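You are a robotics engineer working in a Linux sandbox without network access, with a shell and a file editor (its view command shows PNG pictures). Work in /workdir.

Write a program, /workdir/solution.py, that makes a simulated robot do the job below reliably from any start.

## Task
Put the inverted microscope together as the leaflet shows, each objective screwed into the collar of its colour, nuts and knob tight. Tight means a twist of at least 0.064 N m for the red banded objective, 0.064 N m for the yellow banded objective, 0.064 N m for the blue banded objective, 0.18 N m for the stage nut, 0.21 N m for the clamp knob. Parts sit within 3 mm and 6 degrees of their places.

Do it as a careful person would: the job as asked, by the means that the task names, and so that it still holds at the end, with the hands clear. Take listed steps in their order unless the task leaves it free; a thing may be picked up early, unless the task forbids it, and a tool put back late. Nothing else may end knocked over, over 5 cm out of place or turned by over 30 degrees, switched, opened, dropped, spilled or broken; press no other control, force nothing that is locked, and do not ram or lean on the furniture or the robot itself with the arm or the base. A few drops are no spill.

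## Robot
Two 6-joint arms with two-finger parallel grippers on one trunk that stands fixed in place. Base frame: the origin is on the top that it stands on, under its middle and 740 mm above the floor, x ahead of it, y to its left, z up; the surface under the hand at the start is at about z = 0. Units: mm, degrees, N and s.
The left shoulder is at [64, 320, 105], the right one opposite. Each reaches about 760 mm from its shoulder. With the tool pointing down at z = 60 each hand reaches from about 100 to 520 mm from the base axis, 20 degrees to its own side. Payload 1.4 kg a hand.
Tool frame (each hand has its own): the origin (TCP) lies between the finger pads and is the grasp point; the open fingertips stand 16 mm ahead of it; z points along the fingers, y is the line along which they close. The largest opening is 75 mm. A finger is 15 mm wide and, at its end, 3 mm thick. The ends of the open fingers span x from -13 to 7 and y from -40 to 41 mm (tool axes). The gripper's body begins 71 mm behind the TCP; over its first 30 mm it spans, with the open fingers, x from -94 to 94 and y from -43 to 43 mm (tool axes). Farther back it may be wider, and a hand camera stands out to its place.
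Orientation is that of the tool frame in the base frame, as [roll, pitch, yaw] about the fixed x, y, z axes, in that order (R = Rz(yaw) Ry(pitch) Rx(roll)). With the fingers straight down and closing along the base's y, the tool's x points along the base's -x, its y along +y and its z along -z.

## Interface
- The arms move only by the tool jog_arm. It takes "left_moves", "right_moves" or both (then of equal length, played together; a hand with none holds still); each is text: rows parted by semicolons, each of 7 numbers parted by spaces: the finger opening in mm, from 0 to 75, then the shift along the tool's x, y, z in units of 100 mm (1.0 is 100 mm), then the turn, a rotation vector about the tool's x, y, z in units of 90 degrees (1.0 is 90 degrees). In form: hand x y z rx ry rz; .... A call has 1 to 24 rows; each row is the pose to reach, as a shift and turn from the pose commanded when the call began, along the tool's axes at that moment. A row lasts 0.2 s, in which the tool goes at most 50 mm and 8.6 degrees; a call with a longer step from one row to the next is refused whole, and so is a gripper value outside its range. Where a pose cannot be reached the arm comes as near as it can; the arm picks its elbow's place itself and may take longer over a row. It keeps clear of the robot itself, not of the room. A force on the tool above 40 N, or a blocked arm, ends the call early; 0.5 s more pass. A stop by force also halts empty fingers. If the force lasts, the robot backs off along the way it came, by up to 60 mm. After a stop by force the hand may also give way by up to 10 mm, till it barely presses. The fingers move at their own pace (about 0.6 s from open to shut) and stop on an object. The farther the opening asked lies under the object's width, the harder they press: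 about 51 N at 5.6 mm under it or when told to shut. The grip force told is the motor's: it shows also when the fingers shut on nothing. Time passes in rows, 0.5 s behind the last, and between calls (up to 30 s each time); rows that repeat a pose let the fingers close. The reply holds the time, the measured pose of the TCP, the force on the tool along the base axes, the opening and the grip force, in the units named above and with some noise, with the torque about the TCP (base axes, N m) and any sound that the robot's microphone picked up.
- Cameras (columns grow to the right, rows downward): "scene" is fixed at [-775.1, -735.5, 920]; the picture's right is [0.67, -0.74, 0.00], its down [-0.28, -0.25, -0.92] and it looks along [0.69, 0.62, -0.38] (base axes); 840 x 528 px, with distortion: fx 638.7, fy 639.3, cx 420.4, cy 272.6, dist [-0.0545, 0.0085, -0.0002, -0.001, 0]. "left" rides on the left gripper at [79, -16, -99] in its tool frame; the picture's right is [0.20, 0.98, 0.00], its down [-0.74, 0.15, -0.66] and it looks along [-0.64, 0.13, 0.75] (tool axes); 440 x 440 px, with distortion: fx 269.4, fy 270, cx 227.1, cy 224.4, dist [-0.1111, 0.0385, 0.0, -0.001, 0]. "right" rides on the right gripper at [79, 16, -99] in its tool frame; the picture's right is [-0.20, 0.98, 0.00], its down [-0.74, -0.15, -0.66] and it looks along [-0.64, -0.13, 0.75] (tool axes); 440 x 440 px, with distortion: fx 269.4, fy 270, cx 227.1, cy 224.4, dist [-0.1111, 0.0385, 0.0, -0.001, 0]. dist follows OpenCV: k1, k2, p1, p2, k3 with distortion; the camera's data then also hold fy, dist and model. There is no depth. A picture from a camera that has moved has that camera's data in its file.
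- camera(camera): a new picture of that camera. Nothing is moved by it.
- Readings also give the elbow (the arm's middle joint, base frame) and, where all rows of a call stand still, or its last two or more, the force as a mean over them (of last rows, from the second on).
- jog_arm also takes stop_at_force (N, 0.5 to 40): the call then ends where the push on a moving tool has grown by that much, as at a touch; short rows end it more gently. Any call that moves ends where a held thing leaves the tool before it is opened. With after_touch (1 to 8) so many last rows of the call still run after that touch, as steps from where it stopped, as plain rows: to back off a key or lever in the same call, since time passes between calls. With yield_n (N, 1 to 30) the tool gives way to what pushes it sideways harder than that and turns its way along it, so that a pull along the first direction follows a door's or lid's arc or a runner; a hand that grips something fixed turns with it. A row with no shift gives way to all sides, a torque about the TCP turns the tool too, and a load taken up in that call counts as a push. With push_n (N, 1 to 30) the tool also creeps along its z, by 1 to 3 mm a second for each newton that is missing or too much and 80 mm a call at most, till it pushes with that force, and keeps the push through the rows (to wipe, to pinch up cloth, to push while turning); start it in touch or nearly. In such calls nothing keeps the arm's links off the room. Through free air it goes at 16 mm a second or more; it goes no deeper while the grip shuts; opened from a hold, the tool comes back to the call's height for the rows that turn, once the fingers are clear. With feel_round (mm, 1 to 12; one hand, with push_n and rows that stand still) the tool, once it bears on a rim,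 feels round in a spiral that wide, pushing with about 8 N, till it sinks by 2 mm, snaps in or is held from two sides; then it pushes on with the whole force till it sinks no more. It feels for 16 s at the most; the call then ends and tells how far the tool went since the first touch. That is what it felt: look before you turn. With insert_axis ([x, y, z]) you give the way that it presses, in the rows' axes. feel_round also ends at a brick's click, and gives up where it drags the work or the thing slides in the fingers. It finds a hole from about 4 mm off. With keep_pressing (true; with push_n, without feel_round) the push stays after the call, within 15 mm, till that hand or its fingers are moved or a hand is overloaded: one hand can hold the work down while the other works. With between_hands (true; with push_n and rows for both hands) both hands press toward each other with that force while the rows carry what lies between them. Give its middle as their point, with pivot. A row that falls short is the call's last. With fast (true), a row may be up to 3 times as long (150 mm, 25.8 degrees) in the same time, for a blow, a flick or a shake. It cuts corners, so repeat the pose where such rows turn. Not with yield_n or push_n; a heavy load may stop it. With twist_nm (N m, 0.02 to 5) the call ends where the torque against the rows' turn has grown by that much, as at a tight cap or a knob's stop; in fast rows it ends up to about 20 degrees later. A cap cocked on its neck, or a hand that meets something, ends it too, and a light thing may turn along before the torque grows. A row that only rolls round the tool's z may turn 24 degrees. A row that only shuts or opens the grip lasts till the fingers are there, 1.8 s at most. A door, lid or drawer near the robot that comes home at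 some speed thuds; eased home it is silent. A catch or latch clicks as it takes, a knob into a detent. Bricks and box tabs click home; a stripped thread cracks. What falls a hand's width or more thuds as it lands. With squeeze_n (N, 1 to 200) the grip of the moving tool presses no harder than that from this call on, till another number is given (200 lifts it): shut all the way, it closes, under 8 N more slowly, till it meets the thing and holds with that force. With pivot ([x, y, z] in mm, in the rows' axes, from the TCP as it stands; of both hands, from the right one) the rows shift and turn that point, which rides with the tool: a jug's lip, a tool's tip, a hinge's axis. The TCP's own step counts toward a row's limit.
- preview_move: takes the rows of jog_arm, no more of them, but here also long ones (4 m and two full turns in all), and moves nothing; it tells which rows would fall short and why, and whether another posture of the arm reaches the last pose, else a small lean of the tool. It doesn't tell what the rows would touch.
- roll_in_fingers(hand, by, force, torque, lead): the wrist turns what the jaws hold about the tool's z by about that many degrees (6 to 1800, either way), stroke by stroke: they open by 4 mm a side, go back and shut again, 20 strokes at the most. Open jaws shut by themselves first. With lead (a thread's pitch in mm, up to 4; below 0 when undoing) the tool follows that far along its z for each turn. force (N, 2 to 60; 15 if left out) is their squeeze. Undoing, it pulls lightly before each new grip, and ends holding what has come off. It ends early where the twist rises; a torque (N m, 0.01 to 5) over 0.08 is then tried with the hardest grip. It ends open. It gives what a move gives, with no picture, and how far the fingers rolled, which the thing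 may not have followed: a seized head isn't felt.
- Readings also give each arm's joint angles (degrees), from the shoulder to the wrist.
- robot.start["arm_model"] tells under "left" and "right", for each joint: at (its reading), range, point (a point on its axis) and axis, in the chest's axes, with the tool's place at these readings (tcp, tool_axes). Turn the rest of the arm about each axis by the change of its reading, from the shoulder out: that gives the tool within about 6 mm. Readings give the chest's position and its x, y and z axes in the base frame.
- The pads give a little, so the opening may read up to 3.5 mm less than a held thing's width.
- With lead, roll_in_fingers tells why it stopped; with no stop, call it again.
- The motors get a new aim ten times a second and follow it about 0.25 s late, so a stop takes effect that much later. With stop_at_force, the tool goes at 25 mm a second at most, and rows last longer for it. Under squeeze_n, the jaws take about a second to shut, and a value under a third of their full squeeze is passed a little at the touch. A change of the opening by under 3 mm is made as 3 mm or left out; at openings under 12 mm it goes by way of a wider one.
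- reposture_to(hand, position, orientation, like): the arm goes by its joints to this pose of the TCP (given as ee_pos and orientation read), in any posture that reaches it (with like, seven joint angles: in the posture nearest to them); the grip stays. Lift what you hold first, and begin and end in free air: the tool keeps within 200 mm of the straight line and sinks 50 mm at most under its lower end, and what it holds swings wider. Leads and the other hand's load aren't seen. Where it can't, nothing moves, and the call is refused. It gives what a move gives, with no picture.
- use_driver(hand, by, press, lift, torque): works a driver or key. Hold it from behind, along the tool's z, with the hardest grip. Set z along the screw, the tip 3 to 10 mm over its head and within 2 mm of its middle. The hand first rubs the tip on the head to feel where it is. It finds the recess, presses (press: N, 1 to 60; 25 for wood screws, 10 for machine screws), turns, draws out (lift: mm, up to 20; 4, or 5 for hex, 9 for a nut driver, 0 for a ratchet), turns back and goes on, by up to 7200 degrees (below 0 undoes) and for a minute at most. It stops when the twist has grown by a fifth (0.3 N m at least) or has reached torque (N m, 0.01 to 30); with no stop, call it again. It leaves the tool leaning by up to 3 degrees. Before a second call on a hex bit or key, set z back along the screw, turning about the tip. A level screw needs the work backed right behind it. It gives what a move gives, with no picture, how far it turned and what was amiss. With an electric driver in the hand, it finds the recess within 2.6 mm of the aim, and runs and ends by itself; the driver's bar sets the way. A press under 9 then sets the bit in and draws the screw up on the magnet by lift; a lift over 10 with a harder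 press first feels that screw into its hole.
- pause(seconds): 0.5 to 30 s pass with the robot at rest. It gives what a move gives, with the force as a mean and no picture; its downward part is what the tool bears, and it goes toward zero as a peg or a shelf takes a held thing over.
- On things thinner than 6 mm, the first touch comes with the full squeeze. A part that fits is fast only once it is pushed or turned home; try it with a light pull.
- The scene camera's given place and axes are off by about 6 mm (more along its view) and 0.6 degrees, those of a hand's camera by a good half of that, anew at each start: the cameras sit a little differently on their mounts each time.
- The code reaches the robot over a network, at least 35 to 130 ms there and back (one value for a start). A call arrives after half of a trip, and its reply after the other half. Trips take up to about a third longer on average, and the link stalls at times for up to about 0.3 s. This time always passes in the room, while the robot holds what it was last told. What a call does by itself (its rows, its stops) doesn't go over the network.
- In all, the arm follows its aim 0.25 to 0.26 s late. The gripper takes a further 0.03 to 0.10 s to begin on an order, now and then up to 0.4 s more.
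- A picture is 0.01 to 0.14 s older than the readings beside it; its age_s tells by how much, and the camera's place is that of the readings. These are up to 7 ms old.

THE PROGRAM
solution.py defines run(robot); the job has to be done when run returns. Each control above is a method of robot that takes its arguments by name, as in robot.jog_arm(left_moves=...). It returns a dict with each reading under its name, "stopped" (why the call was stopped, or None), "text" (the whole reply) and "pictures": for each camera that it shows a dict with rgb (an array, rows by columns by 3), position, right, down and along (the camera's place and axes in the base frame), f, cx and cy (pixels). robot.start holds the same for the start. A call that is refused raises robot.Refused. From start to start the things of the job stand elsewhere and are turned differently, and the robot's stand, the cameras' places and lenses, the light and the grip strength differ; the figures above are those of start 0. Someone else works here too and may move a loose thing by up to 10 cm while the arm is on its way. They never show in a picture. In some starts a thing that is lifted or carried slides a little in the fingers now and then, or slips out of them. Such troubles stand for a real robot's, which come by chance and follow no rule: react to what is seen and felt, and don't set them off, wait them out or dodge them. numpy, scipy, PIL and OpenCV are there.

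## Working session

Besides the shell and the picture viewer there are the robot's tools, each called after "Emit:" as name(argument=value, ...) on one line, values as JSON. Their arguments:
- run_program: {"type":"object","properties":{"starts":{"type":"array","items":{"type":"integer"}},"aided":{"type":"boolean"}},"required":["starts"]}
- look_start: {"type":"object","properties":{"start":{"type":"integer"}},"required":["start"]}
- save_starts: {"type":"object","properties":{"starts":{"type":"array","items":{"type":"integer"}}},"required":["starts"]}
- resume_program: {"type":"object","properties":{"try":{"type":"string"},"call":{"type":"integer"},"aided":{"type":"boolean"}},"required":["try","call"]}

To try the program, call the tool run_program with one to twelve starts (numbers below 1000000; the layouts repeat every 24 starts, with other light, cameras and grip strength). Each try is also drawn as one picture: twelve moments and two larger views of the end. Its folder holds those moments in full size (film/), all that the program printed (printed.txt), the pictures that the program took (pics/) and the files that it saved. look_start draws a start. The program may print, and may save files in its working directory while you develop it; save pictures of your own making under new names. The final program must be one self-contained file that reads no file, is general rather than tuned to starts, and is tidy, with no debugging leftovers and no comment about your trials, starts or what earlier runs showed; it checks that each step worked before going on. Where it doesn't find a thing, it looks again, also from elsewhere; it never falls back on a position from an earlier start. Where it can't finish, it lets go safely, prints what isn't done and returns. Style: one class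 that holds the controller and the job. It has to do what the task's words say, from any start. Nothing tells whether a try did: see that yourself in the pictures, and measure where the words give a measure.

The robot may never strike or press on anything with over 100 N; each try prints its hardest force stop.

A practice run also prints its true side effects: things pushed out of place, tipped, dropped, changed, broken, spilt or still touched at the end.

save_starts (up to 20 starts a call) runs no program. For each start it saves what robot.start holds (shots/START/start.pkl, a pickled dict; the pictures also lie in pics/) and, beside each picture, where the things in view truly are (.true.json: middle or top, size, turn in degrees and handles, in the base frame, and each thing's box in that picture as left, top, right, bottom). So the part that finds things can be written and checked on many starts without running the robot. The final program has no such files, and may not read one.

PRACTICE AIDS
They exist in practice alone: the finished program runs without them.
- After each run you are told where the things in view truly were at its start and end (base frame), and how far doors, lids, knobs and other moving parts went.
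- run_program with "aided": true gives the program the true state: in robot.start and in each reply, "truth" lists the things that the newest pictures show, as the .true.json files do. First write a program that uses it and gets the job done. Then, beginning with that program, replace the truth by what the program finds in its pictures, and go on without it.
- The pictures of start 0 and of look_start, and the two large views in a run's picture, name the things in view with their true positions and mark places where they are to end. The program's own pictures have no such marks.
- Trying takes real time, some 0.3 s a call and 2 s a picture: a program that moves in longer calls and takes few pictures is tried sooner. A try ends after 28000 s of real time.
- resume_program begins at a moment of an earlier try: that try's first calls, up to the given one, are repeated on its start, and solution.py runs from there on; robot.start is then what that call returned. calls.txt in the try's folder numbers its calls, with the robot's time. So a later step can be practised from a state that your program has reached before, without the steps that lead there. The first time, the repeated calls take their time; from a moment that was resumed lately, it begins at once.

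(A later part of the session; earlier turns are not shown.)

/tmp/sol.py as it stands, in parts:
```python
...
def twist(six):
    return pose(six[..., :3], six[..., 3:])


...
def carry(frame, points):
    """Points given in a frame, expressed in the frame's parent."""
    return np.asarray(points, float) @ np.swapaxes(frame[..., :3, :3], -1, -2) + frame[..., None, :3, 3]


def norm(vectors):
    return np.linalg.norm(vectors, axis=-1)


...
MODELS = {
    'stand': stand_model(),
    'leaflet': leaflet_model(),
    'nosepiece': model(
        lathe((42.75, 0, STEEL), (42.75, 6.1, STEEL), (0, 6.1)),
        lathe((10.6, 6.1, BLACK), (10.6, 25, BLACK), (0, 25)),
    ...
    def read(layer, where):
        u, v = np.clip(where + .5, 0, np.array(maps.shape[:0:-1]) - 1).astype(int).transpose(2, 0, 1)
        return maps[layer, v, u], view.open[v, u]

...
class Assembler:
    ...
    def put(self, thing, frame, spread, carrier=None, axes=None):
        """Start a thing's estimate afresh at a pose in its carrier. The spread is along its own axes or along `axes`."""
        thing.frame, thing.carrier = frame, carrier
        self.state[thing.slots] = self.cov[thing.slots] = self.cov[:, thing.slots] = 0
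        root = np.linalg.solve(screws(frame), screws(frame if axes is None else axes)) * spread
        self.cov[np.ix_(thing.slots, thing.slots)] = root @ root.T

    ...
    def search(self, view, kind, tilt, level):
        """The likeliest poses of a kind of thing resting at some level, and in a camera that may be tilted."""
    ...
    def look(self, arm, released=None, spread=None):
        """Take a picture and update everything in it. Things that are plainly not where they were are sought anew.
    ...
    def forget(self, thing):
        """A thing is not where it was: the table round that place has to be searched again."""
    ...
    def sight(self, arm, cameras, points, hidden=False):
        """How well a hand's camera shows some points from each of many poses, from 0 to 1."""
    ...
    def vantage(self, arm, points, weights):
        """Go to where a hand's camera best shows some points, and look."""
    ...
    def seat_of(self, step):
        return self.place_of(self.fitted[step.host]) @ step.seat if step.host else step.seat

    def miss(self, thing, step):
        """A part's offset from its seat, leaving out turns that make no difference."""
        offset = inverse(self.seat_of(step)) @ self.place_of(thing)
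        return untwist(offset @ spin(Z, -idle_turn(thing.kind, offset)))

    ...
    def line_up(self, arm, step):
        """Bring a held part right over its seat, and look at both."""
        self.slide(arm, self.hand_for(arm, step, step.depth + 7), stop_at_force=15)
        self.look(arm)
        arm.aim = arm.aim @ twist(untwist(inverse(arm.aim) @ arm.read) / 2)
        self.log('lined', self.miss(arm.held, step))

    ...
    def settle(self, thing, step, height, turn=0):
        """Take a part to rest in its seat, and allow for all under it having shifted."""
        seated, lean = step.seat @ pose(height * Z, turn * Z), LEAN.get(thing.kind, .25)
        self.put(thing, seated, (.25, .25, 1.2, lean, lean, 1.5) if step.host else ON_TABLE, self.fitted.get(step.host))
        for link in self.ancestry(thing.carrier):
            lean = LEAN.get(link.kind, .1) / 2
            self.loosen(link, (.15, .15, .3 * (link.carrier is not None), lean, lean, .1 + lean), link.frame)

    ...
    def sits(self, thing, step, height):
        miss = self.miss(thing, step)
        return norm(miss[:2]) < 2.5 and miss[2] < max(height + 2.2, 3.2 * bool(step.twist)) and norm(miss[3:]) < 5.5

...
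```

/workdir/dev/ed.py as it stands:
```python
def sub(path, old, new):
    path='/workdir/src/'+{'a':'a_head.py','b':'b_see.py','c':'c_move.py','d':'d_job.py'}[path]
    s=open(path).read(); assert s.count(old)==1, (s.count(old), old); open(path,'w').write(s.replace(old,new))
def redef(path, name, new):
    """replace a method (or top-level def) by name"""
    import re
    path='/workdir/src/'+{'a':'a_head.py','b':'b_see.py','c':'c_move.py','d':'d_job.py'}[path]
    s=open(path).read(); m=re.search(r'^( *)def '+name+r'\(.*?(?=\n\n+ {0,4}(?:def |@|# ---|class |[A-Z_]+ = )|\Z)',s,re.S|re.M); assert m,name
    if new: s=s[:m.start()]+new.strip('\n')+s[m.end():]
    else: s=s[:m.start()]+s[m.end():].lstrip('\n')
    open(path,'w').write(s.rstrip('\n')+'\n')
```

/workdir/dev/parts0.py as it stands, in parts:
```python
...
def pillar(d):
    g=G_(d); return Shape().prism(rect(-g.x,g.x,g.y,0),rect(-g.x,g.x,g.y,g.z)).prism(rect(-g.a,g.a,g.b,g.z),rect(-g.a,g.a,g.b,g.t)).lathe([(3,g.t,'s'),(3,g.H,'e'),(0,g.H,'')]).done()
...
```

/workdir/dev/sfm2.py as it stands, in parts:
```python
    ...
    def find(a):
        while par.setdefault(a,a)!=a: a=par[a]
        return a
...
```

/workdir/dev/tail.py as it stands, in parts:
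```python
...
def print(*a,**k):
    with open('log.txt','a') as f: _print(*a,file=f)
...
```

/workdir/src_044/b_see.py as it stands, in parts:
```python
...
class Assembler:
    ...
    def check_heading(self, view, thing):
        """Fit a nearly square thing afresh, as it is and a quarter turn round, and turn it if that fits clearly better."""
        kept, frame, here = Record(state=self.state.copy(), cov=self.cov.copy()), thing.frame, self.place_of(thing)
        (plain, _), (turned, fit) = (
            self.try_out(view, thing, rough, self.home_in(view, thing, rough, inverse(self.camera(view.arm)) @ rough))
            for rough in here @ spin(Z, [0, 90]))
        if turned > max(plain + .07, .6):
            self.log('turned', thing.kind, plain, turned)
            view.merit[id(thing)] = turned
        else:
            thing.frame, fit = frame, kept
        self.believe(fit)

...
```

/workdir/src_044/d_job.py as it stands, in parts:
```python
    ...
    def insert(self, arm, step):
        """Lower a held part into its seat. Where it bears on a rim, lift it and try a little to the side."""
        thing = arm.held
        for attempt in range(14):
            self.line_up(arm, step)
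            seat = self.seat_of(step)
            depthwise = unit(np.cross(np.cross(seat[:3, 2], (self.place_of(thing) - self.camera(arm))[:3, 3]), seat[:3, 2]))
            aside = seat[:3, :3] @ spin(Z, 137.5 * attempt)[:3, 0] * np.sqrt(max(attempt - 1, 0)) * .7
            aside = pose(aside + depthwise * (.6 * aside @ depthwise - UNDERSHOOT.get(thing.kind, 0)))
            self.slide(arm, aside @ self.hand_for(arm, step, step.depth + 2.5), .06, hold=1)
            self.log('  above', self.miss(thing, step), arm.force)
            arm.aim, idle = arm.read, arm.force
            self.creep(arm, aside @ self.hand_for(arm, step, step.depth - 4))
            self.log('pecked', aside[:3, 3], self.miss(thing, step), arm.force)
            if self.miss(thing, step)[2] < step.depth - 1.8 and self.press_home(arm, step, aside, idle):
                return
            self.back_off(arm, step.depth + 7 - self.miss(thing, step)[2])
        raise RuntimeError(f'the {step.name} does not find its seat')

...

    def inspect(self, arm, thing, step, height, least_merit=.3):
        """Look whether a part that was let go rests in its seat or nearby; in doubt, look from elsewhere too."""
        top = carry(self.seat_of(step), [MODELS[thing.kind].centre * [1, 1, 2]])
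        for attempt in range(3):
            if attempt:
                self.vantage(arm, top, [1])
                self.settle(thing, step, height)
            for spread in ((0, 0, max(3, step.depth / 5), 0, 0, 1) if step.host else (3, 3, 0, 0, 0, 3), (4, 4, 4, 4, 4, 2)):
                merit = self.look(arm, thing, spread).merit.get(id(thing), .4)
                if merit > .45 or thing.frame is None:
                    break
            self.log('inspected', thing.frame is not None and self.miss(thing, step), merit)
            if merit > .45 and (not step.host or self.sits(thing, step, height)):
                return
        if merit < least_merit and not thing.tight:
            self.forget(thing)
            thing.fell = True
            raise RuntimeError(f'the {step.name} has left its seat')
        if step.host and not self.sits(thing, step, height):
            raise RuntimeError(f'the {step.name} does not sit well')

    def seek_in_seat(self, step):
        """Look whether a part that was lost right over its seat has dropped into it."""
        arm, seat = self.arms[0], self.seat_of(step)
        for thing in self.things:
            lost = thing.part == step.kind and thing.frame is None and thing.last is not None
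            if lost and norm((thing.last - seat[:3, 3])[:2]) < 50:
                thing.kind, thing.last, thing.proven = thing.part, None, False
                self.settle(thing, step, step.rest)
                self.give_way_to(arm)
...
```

View /workdir/v/a.png

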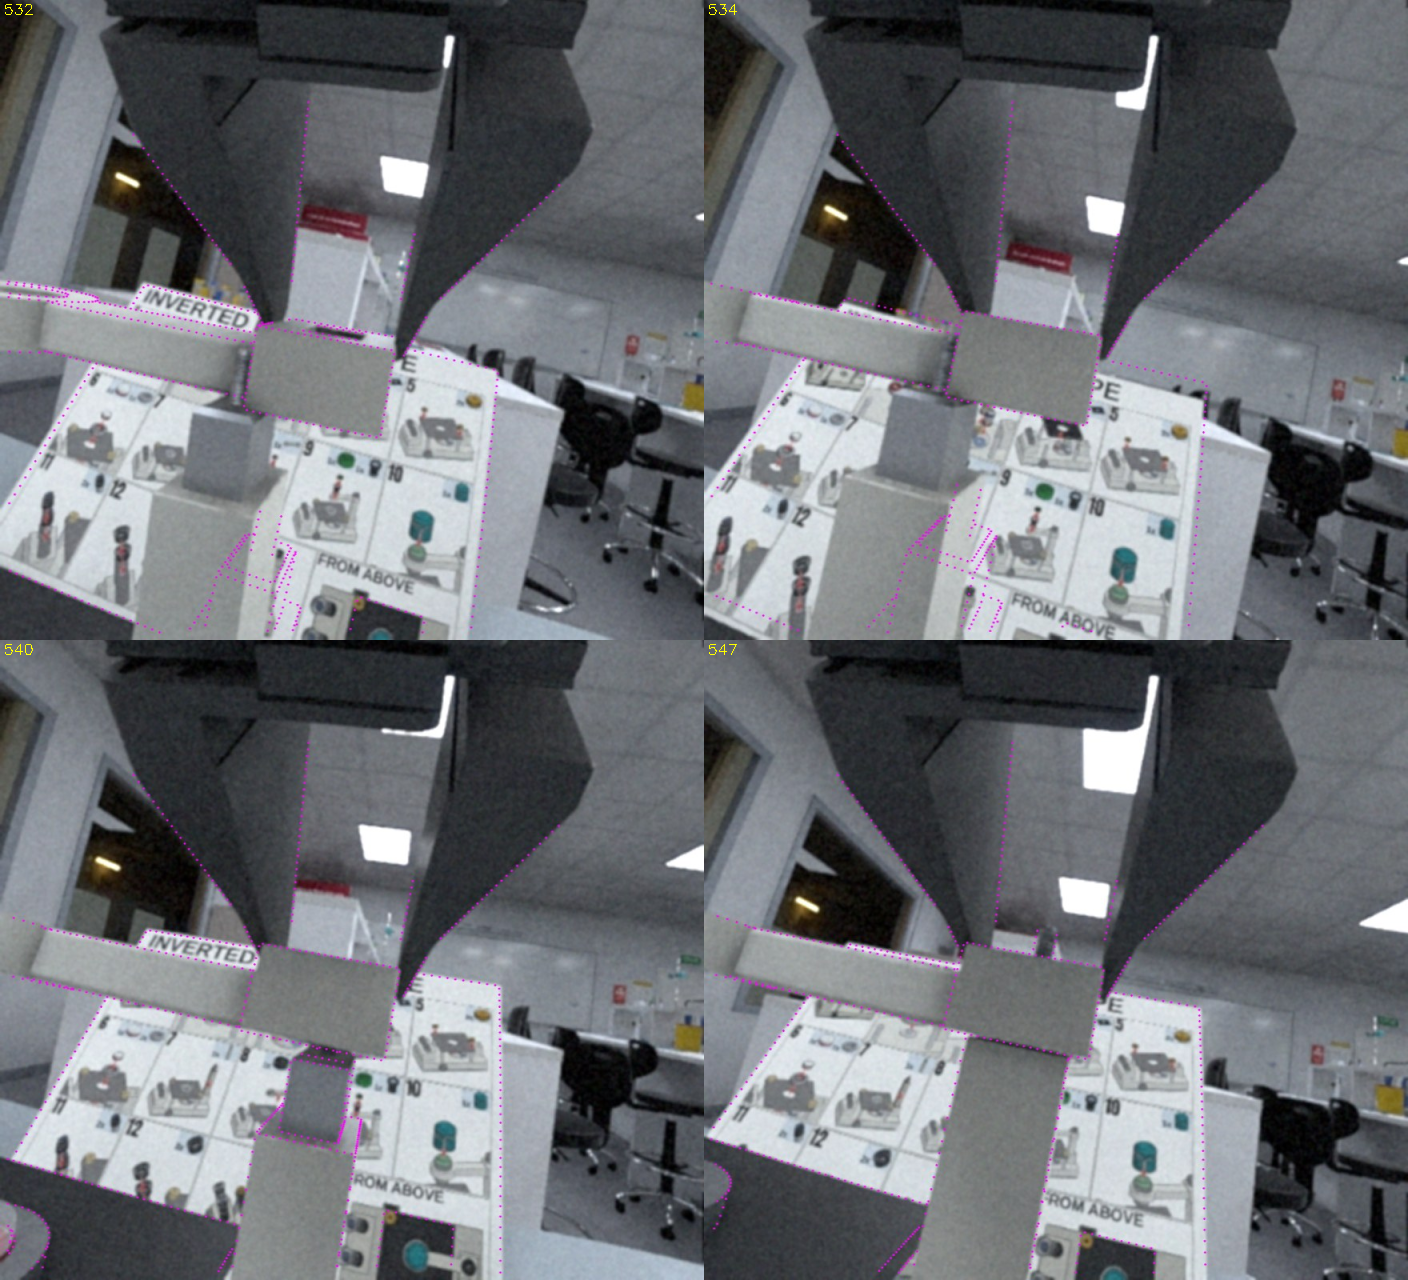

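```bash
cd /workdir; cat > dev/u11.py <<'EOF'
import re,os,sys,numpy as np
def nums(s): return np.array([float(x) for x in re.findall(r'-?\d+\.?\d*(?:e[-+]?\d+)?',s)])
for r in sorted(os.listdir('/workdir/runs')):
    if r[:3] not in sys.argv[1:]: continue
    log=open(f'/workdir/runs/{r}/log.txt').read()
    m=re.search(r'(plan lamp pillar[^\n]*)\n(?:(?!plan lamp pillar).)*?CK lamp pillar done',log,re.S)
    if not m: continue
    t=m.group(0); p=m.group(1).split(); t=t[t.find('brought'):]
    P=[re.findall(r'\[([^\]]*)\]',l)[1:] for l in t.split('\n') if 'pressed' in l]
    F=np.array([nums(x[1]) for x in P]); O=np.array([nums(x[2]) for x in P])
    seen=[round(nums(l.split('seen')[1])[2],1) for l in t.split('\n') if '] seen' in l]
    ins=[(round(nums(l.split('inspected')[1])[2],1),l.split()[-1]) for l in t.split('\n') if 'inspected [' in l]
    print(r,p[3],'pitch',p[7],'w',p[9],'pecks',t.count('pecked'),'press',len(P),'maxF',np.linalg.norm(F[:,:2],axis=1).max().round(),F[:,2].max().round(),'maxoff',np.linalg.norm(O[:,:3],axis=1).max().round(),'seen',*seen,'insp',*[f'{a}/{b}' for a,b in ins])
EOF
python3 dev/u11.py 035 040 044; echo; for r in runs/0{35,40,44}_*; do awk -v r=$r '/inspected/{n++; l[n]=$0; next} /CK/{ if(n>1){ printf "%s %s:",r,$0; for(i=1;i<=n;i++){k=split(l[i],a," "); sub(/.*inspected/,"",l[i]); printf " %s |",l[i]}; print ""}; n=0}' $r/log.txt; done | tr -s ' ' | cut -c6-250
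```

```text
035_start11 right pitch 45 w 32 pecks 2 press 9 maxF 13.0 14.0 maxoff 13.0 seen 46.0 27.2 insp 0.4/0.8
035_start13 left pitch 50 w 26 pecks 1 press 9 maxF 9.0 13.0 maxoff 10.0 seen 11.9 insp -0.0/0.72
035_start15 left pitch 50 w 26 pecks 1 press 6 maxF 5.0 9.0 maxoff 10.0 seen 26.5 insp -0.5/0.63
035_start16 left pitch 35 w 26 pecks 1 press 11 maxF 4.0 11.0 maxoff 9.0 seen -0.5 insp -0.4/0.79
035_start17 left pitch 45 w 32 pecks 1 press 6 maxF 7.0 9.0 maxoff 4.0 seen 17.3 insp -0.8/0.75
035_start18 left pitch 50 w 26 pecks 1 press 12 maxF 4.0 7.0 maxoff 15.0 seen -0.6 insp -0.7/0.67
035_start19 left pitch 50 w 32 pecks 1 press 11 maxF 5.0 8.0 maxoff 10.0 seen -0.5 insp 0.2/0.64
035_start4 right pitch 45 w 32 pecks 2 press 8 maxF 9.0 12.0 maxoff 14.0 seen 47.2 35.7 insp 0.6/0.88
035_start5 right pitch 45 w 32 pecks 2 press 6 maxF 11.0 11.0 maxoff 12.0 seen 45.8 39.2 insp 0.0/0.78
040_start24 left pitch 50 w 32 pecks 1 press 10 maxF 3.0 2.0 maxoff 6.0 seen -0.4 insp -0.2/0.76
040_start25 left pitch 45 w 26 pecks 1 press 10 maxF 9.0 7.0 maxoff 4.0 seen 1.0 insp -0.2/0.65
040_start26 left pitch 35 w 26 pecks 1 press 3 maxF 10.0 11.0 maxoff 7.0 seen 40.2 insp 0.3/0.73
040_start27 right pitch 45 w 32 pecks 2 press 7 maxF 10.0 10.0 maxoff 9.0 seen 47.2 27.7 insp 0.4/0.88
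040_start30 right pitch 45 w 32 pecks 3 press 11 maxF 8.0 10.0 maxoff 16.0 seen 47.3 19.6 insp 0.8/0.86
040_start32 left pitch 50 w 26 pecks 1 press 12 maxF 9.0 15.0 maxoff 23.0 seen 7.3 insp -0.3/0.67
040_start34 left pitch 40 w 26 pecks 1 press 10 maxF 4.0 3.0 maxoff 5.0 seen 0.1 insp -0.2/0.74
040_start38 left pitch 50 w 32 pecks 1 press 10 maxF 5.0 5.0 maxoff 4.0 seen -0.4 insp -0.3/0.75
044_start29 right pitch 50 w 32 pecks 3 press 14 maxF 14.0 11.0 maxoff 26.0 seen 46.4 47.8 41.3 insp 41.1/0.54 0.0/0.4 0.0/0.4
044_start35 right pitch 45 w 32 pecks 1 press 9 maxF 7.0 10.0 maxoff 7.0 seen 7.2 insp -0.3/0.86
044_start37 left pitch 50 w 26 pecks 1 press 7 maxF 5.0 11.0 maxoff 9.0 seen 20.8 insp 0.2/0.58
044_start39 left pitch 50 w 26 pecks 1 press 8 maxF 7.0 12.0 maxoff 12.0 seen 18.6 insp -0.2/0.63
044_start40 left pitch 35 w 26 pecks 1 press 11 maxF 4.0 11.0 maxoff 10.0 seen 0.1 insp -0.2/0.68
044_start41 left pitch 45 w 32 pecks 1 press 11 maxF 6.0 12.0 maxoff 10.0 seen -0.3 insp 0.0/0.75
044_start49 left pitch 45 w 26 pecks 1 press 10 maxF 4.0 8.0 maxoff 4.0 seen 0.0 insp -0.2/0.72
044_start50 left pitch 50 w 26 pecks 1 press 12 maxF 7.0 7.0 maxoff 13.0 seen -0.2 insp -0.1/0.77
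044_start52 right pitch 45 w 32 pecks 1 press 7 maxF 12.0 9.0 maxoff 17.0 seen 28.9 insp 0.3/0.79
044_start57 left pitch 40 w 26 pecks 1 press 11 maxF 3.0 10.0 maxoff 11.0 seen 0.2 insp -0.0/0.72
044_start60 left pitch 45 w 32 pecks 1 press 6 maxF 6.0 14.0 maxoff 7.0 seen 24.0 insp 0.1/0.8

035_start3 [102 242s] CK red objective done: [-0.21 -0.18 3.32 -0.08 0.19 -0. ] 0.57 | [-0.19 -0.26 1.8 0.08 0.18 -0. ] 0.62 |
040_start24 [687 1476s] CK light filter done: [-0.03 -0.14 0.32 -0.2 -0.14 0. ] 0.44 | [-0.11 -0.04 0.77 0.11 -0.05 -0. ] 0.8 |
040_start30 [932 1940s] CK light filter done: [ 0.11 -0.25 0.48 0.15 0.02 0. ] 0.43 | [-0.31 0.13 0.74 0.09 0.16 -0. ] 0.6 |
040_start32 [107 251s] CK red objective done: [-0.53 -0.48 3.24 -0.22 -0.34 -0. ] 0.6 | [-0.09 -0.95 0.93 0.29 0.02 -0. ] 0.65 |
040_start33 [419 957s] CK TROUBLE the stage nut 2 has left its seat: [ 4.82 -3.03 -4.8 0.41 1.61 -0. ] 0.15 | [ 2.24 -0.81 -2.55 0.9 0.17 0. ] 0.18 | [ 6.49 0.96 2.4 0.48 0.19 -0. ] 0.12 |
044_start29 [518 1130s] CK lamp pillar done: [-0.68 0.03 41.1 -0.01 -0.5 0.34] 0.54 | [ 0. -0. 0. 0. -0. -0.] 0.4 | [ 0. 0. 0. 0. 0. -0.] 0.4 |
044_start57 [584 1260s] CK lamp arm done: [ 0.15 -0.03 -0. 0.36 -0.49 0.37] 0.44 | [ 0.3 0.01 -0.3 0.13 -1.35 0.33] 0.79 |
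```

```bash
cd /workdir/dev; cat > /tmp/e4.py <<'EOF'
from ed import *
redef('d','inspect','''
    def inspect(self, arm, thing, step, height, least_merit=.3):
        """Look whether a part that was let go rests in its seat or nearby.

        In doubt it is looked at from elsewhere too, and the clearest sight of it decides.
        """
        marks, sights = carry(self.seat_of(step), MODELS[thing.kind].centre * [[1, 1, 1], [1, 1, 2]]), []
        for attempt in range(3):
            if attempt:
                self.vantage(arm, marks, [1, 1])
                self.settle(thing, step, height)
            for spread in ((0, 0, max(3, step.depth / 5), 0, 0, 1) if step.host else (3, 3, 0, 0, 0, 3), (4, 4, 4, 4, 4, 2)):
                merit = self.look(arm, thing, spread).merit.get(id(thing), 0)
                if merit > .45 or thing.frame is None:
                    break
            self.log('inspected', thing.frame is not None and self.miss(thing, step), merit)
            if thing.frame is not None:
                if merit > .45 and (not step.host or self.sits(thing, step, height)):
                    return
                sights.append((merit, thing.frame @ twist(self.state[thing.slots])))
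        merit, frame = max(sights, key=lambda sight: sight[0], default=(0, None))
        if merit < least_merit and not thing.tight:
            self.forget(thing)
            thing.fell = True
            raise RuntimeError(f'the {step.name} has left its seat')
        self.put(thing, frame, (1, 1, 1, .5, .5, 1.5), thing.carrier)
        if step.host and not self.sits(thing, step, height):
            raise RuntimeError(f'the {step.name} does not sit well')
''')
sub('d','''            self.line_up(arm, step)
            seat = self.seat_of(step)
''','''            self.line_up(arm, step)
            if norm(self.miss(thing, step)[:2]) > 8:
                continue
            seat = self.seat_of(step)
''')
sub('b','''        if turned > max(plain + .07, .6):''','''        if turned > max(plain, view.merit[id(thing)], .53) + .07:''')
EOF
PYTHONPATH=. python3 /tmp/e4.py; cat mc2.py; grep -h "lined" ../runs/0{35,40,44}_*/log.txt | python3 -c "
import sys,re,numpy as np
a=np.array([[float(x) for x in l.split('lined')[1].strip()[1:-1].split()] for l in sys.stdin]); d=np.hypot(a[:,0],a[:,1]); print(len(d),np.percentile(d,[50,90,99]),np.sort(d)[-12:])"
```

```text
from mc import *
C=pickle.load(open('mc.pkl','rb')); R=pickle.load(open('mcr.pkl','rb'))
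for c,r in zip(C,R):
    if r[:3].any(): continue
    A,th=load(c); F=c[3]; g0=GRIPS[th.kind]; x,y,tip,w,_,_=g0[0]; L=2*MODELS[th.part].centre[2]; xm=MODELS[th.kind].centre[0]
    ends=[(0,-xm,tip,L,[90],0),(0,xm,tip,L,[270],0)] if L<60 else []
    pts=cover(MODELS[th.kind],F)[:,:3]; near=sorted((round(A.distance_to([o],pts).min()),o.kind) for o in A.others(th))[:2]
    b=F[:3,3]-A.arms[0].base[:3,3]; hd=np.degrees(np.arctan2(b[1],b[0])); out=[]
    GRIPS[th.kind]=g0+ends
    P=sol.PITCHES; sol.PITCHES=np.array([-7,-14,-21,-28,-35]); out.append(A.plan(th,F,F).cost); sol.PITCHES=np.array([55,60,65]); out.append(A.plan(th,F,F).cost); sol.PITCHES=P
    o=A.others; A.others=lambda *t:[k for k in o(*t) if k.carrier is not None or k.kind in('stand','leaflet')]; out.append(A.plan(th,F,F).cost)
    A.others=lambda *t:[]; out.append(A.plan(th,F,F).cost); GRIPS[th.kind]=g0
    print(th.part[:12].ljust(12),F[:2,3].round(),'reach',round(norm(b)),'rel',round((untwist(F)[5]-hd+90)%180-90),near,'skew',int(r[3]),'neg/steep/noloose/free',np.isfinite(out)*1)
765 [1.90420587 3.39027727 4.21135284] [ 4.11651552  4.13436815  4.14584129  4.16811708  4.28821641  4.3274935
  4.338479    4.58667636  4.89588603  5.13560123  6.24577457 19.24611649]
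```

```bash
cd /workdir; ls; ls dev; wc -l src/*.py solution.py; cat dev/build.sh; diff -r src src_044 | head -200
```

```text
dev
pics
runs
shots
solution.py
src
src_026
src_032
src_035
src_040
src_044
start0
v
F
L
S
arcs.py
base.py
build.sh
cal0.pkl
data0.py
e1.py
e2.py
e3.py
e4.py
e5.py
e6.py
e7.py
ed.py
fing.pkl
fing.py
fitd.py
fix1.py
geo.py
go.py
go3.py
go4.py
go5.py
ins.py
kin.py
kin2.py
kin3.py
lay.py
lock
mc.pkl
mc.py
mc2.py
mcr.pkl
mont.py
off.py
ov.py
p1.py
p2.py
p3.py
p4.py
p5.py
parts0.pkl
parts0.py
parts1.pkl
parts1.py
pick.py
res.py
resume.txt
s1.py
s2.py
sfm.pkl
sfm.py
sfm2.py
sfm3.pkl
sfm3.py
stand0.py
stand1.pkl
stand1.py
stand2.pkl
stand2.py
t1.py
t10.py
t11.py
t12.py
t13.py
t14.py
t15.py
t16.py
t17.py
t18.py
t19.py
t2.py
t20.py
t21.py
t22.py
t23.py
t24.py
t25.py
t26.py
t27.py
t28.py
t29.py
t3.py
t30.py
t31.py
t4.py
t5.py
t6.py
t7.py
t8.py
t9.py
tail.py
u1.py
u10.py
u11.py
u2.py
u3.py
u4.py
u5.py
u6.py
u7.py
u8.py
u9.py
x.py
zoom.py
   571 src/a_head.py
   611 src/b_see.py
   253 src/c_move.py
   478 src/d_job.py
  1962 solution.py
  3875 total
#!/bin/sh
cd /workdir; cat src/[a-d]_*.py dev/tail.py > solution.py; python3 -c "import ast;ast.parse(open('solution.py').read())"
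diff -r src/b_see.py src_044/b_see.py
567c567
<         if turned > max(plain, view.merit[id(thing)], .53) + .07:
---
>         if turned > max(plain + .07, .6):
diff -r src/d_job.py src_044/d_job.py
158,159d157
<             if norm(self.miss(thing, step)[:2]) > 8:
<                 continue
230,234c228,229
<         """Look whether a part that was let go rests in its seat or nearby.
< 
<         In doubt it is looked at from elsewhere too, and the clearest sight of it decides.
<         """
<         marks, sights = carry(self.seat_of(step), MODELS[thing.kind].centre * [[1, 1, 1], [1, 1, 2]]), []
---
>         """Look whether a part that was let go rests in its seat or nearby; in doubt, look from elsewhere too."""
>         top = carry(self.seat_of(step), [MODELS[thing.kind].centre * [1, 1, 2]])
237c232
<                 self.vantage(arm, marks, [1, 1])
---
>                 self.vantage(arm, top, [1])
240c235
<                 merit = self.look(arm, thing, spread).merit.get(id(thing), 0)
---
>                 merit = self.look(arm, thing, spread).merit.get(id(thing), .4)
244,248c239,240
<             if thing.frame is not None:
<                 if merit > .45 and (not step.host or self.sits(thing, step, height)):
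<                     return
<                 sights.append((merit, thing.frame @ twist(self.state[thing.slots])))
<         merit, frame = max(sights, key=lambda sight: sight[0], default=(0, None))
---
>             if merit > .45 and (not step.host or self.sits(thing, step, height)):
>                 return
253d244
<         self.put(thing, frame, (1, 1, 1, .5, .5, 1.5), thing.carrier)
```

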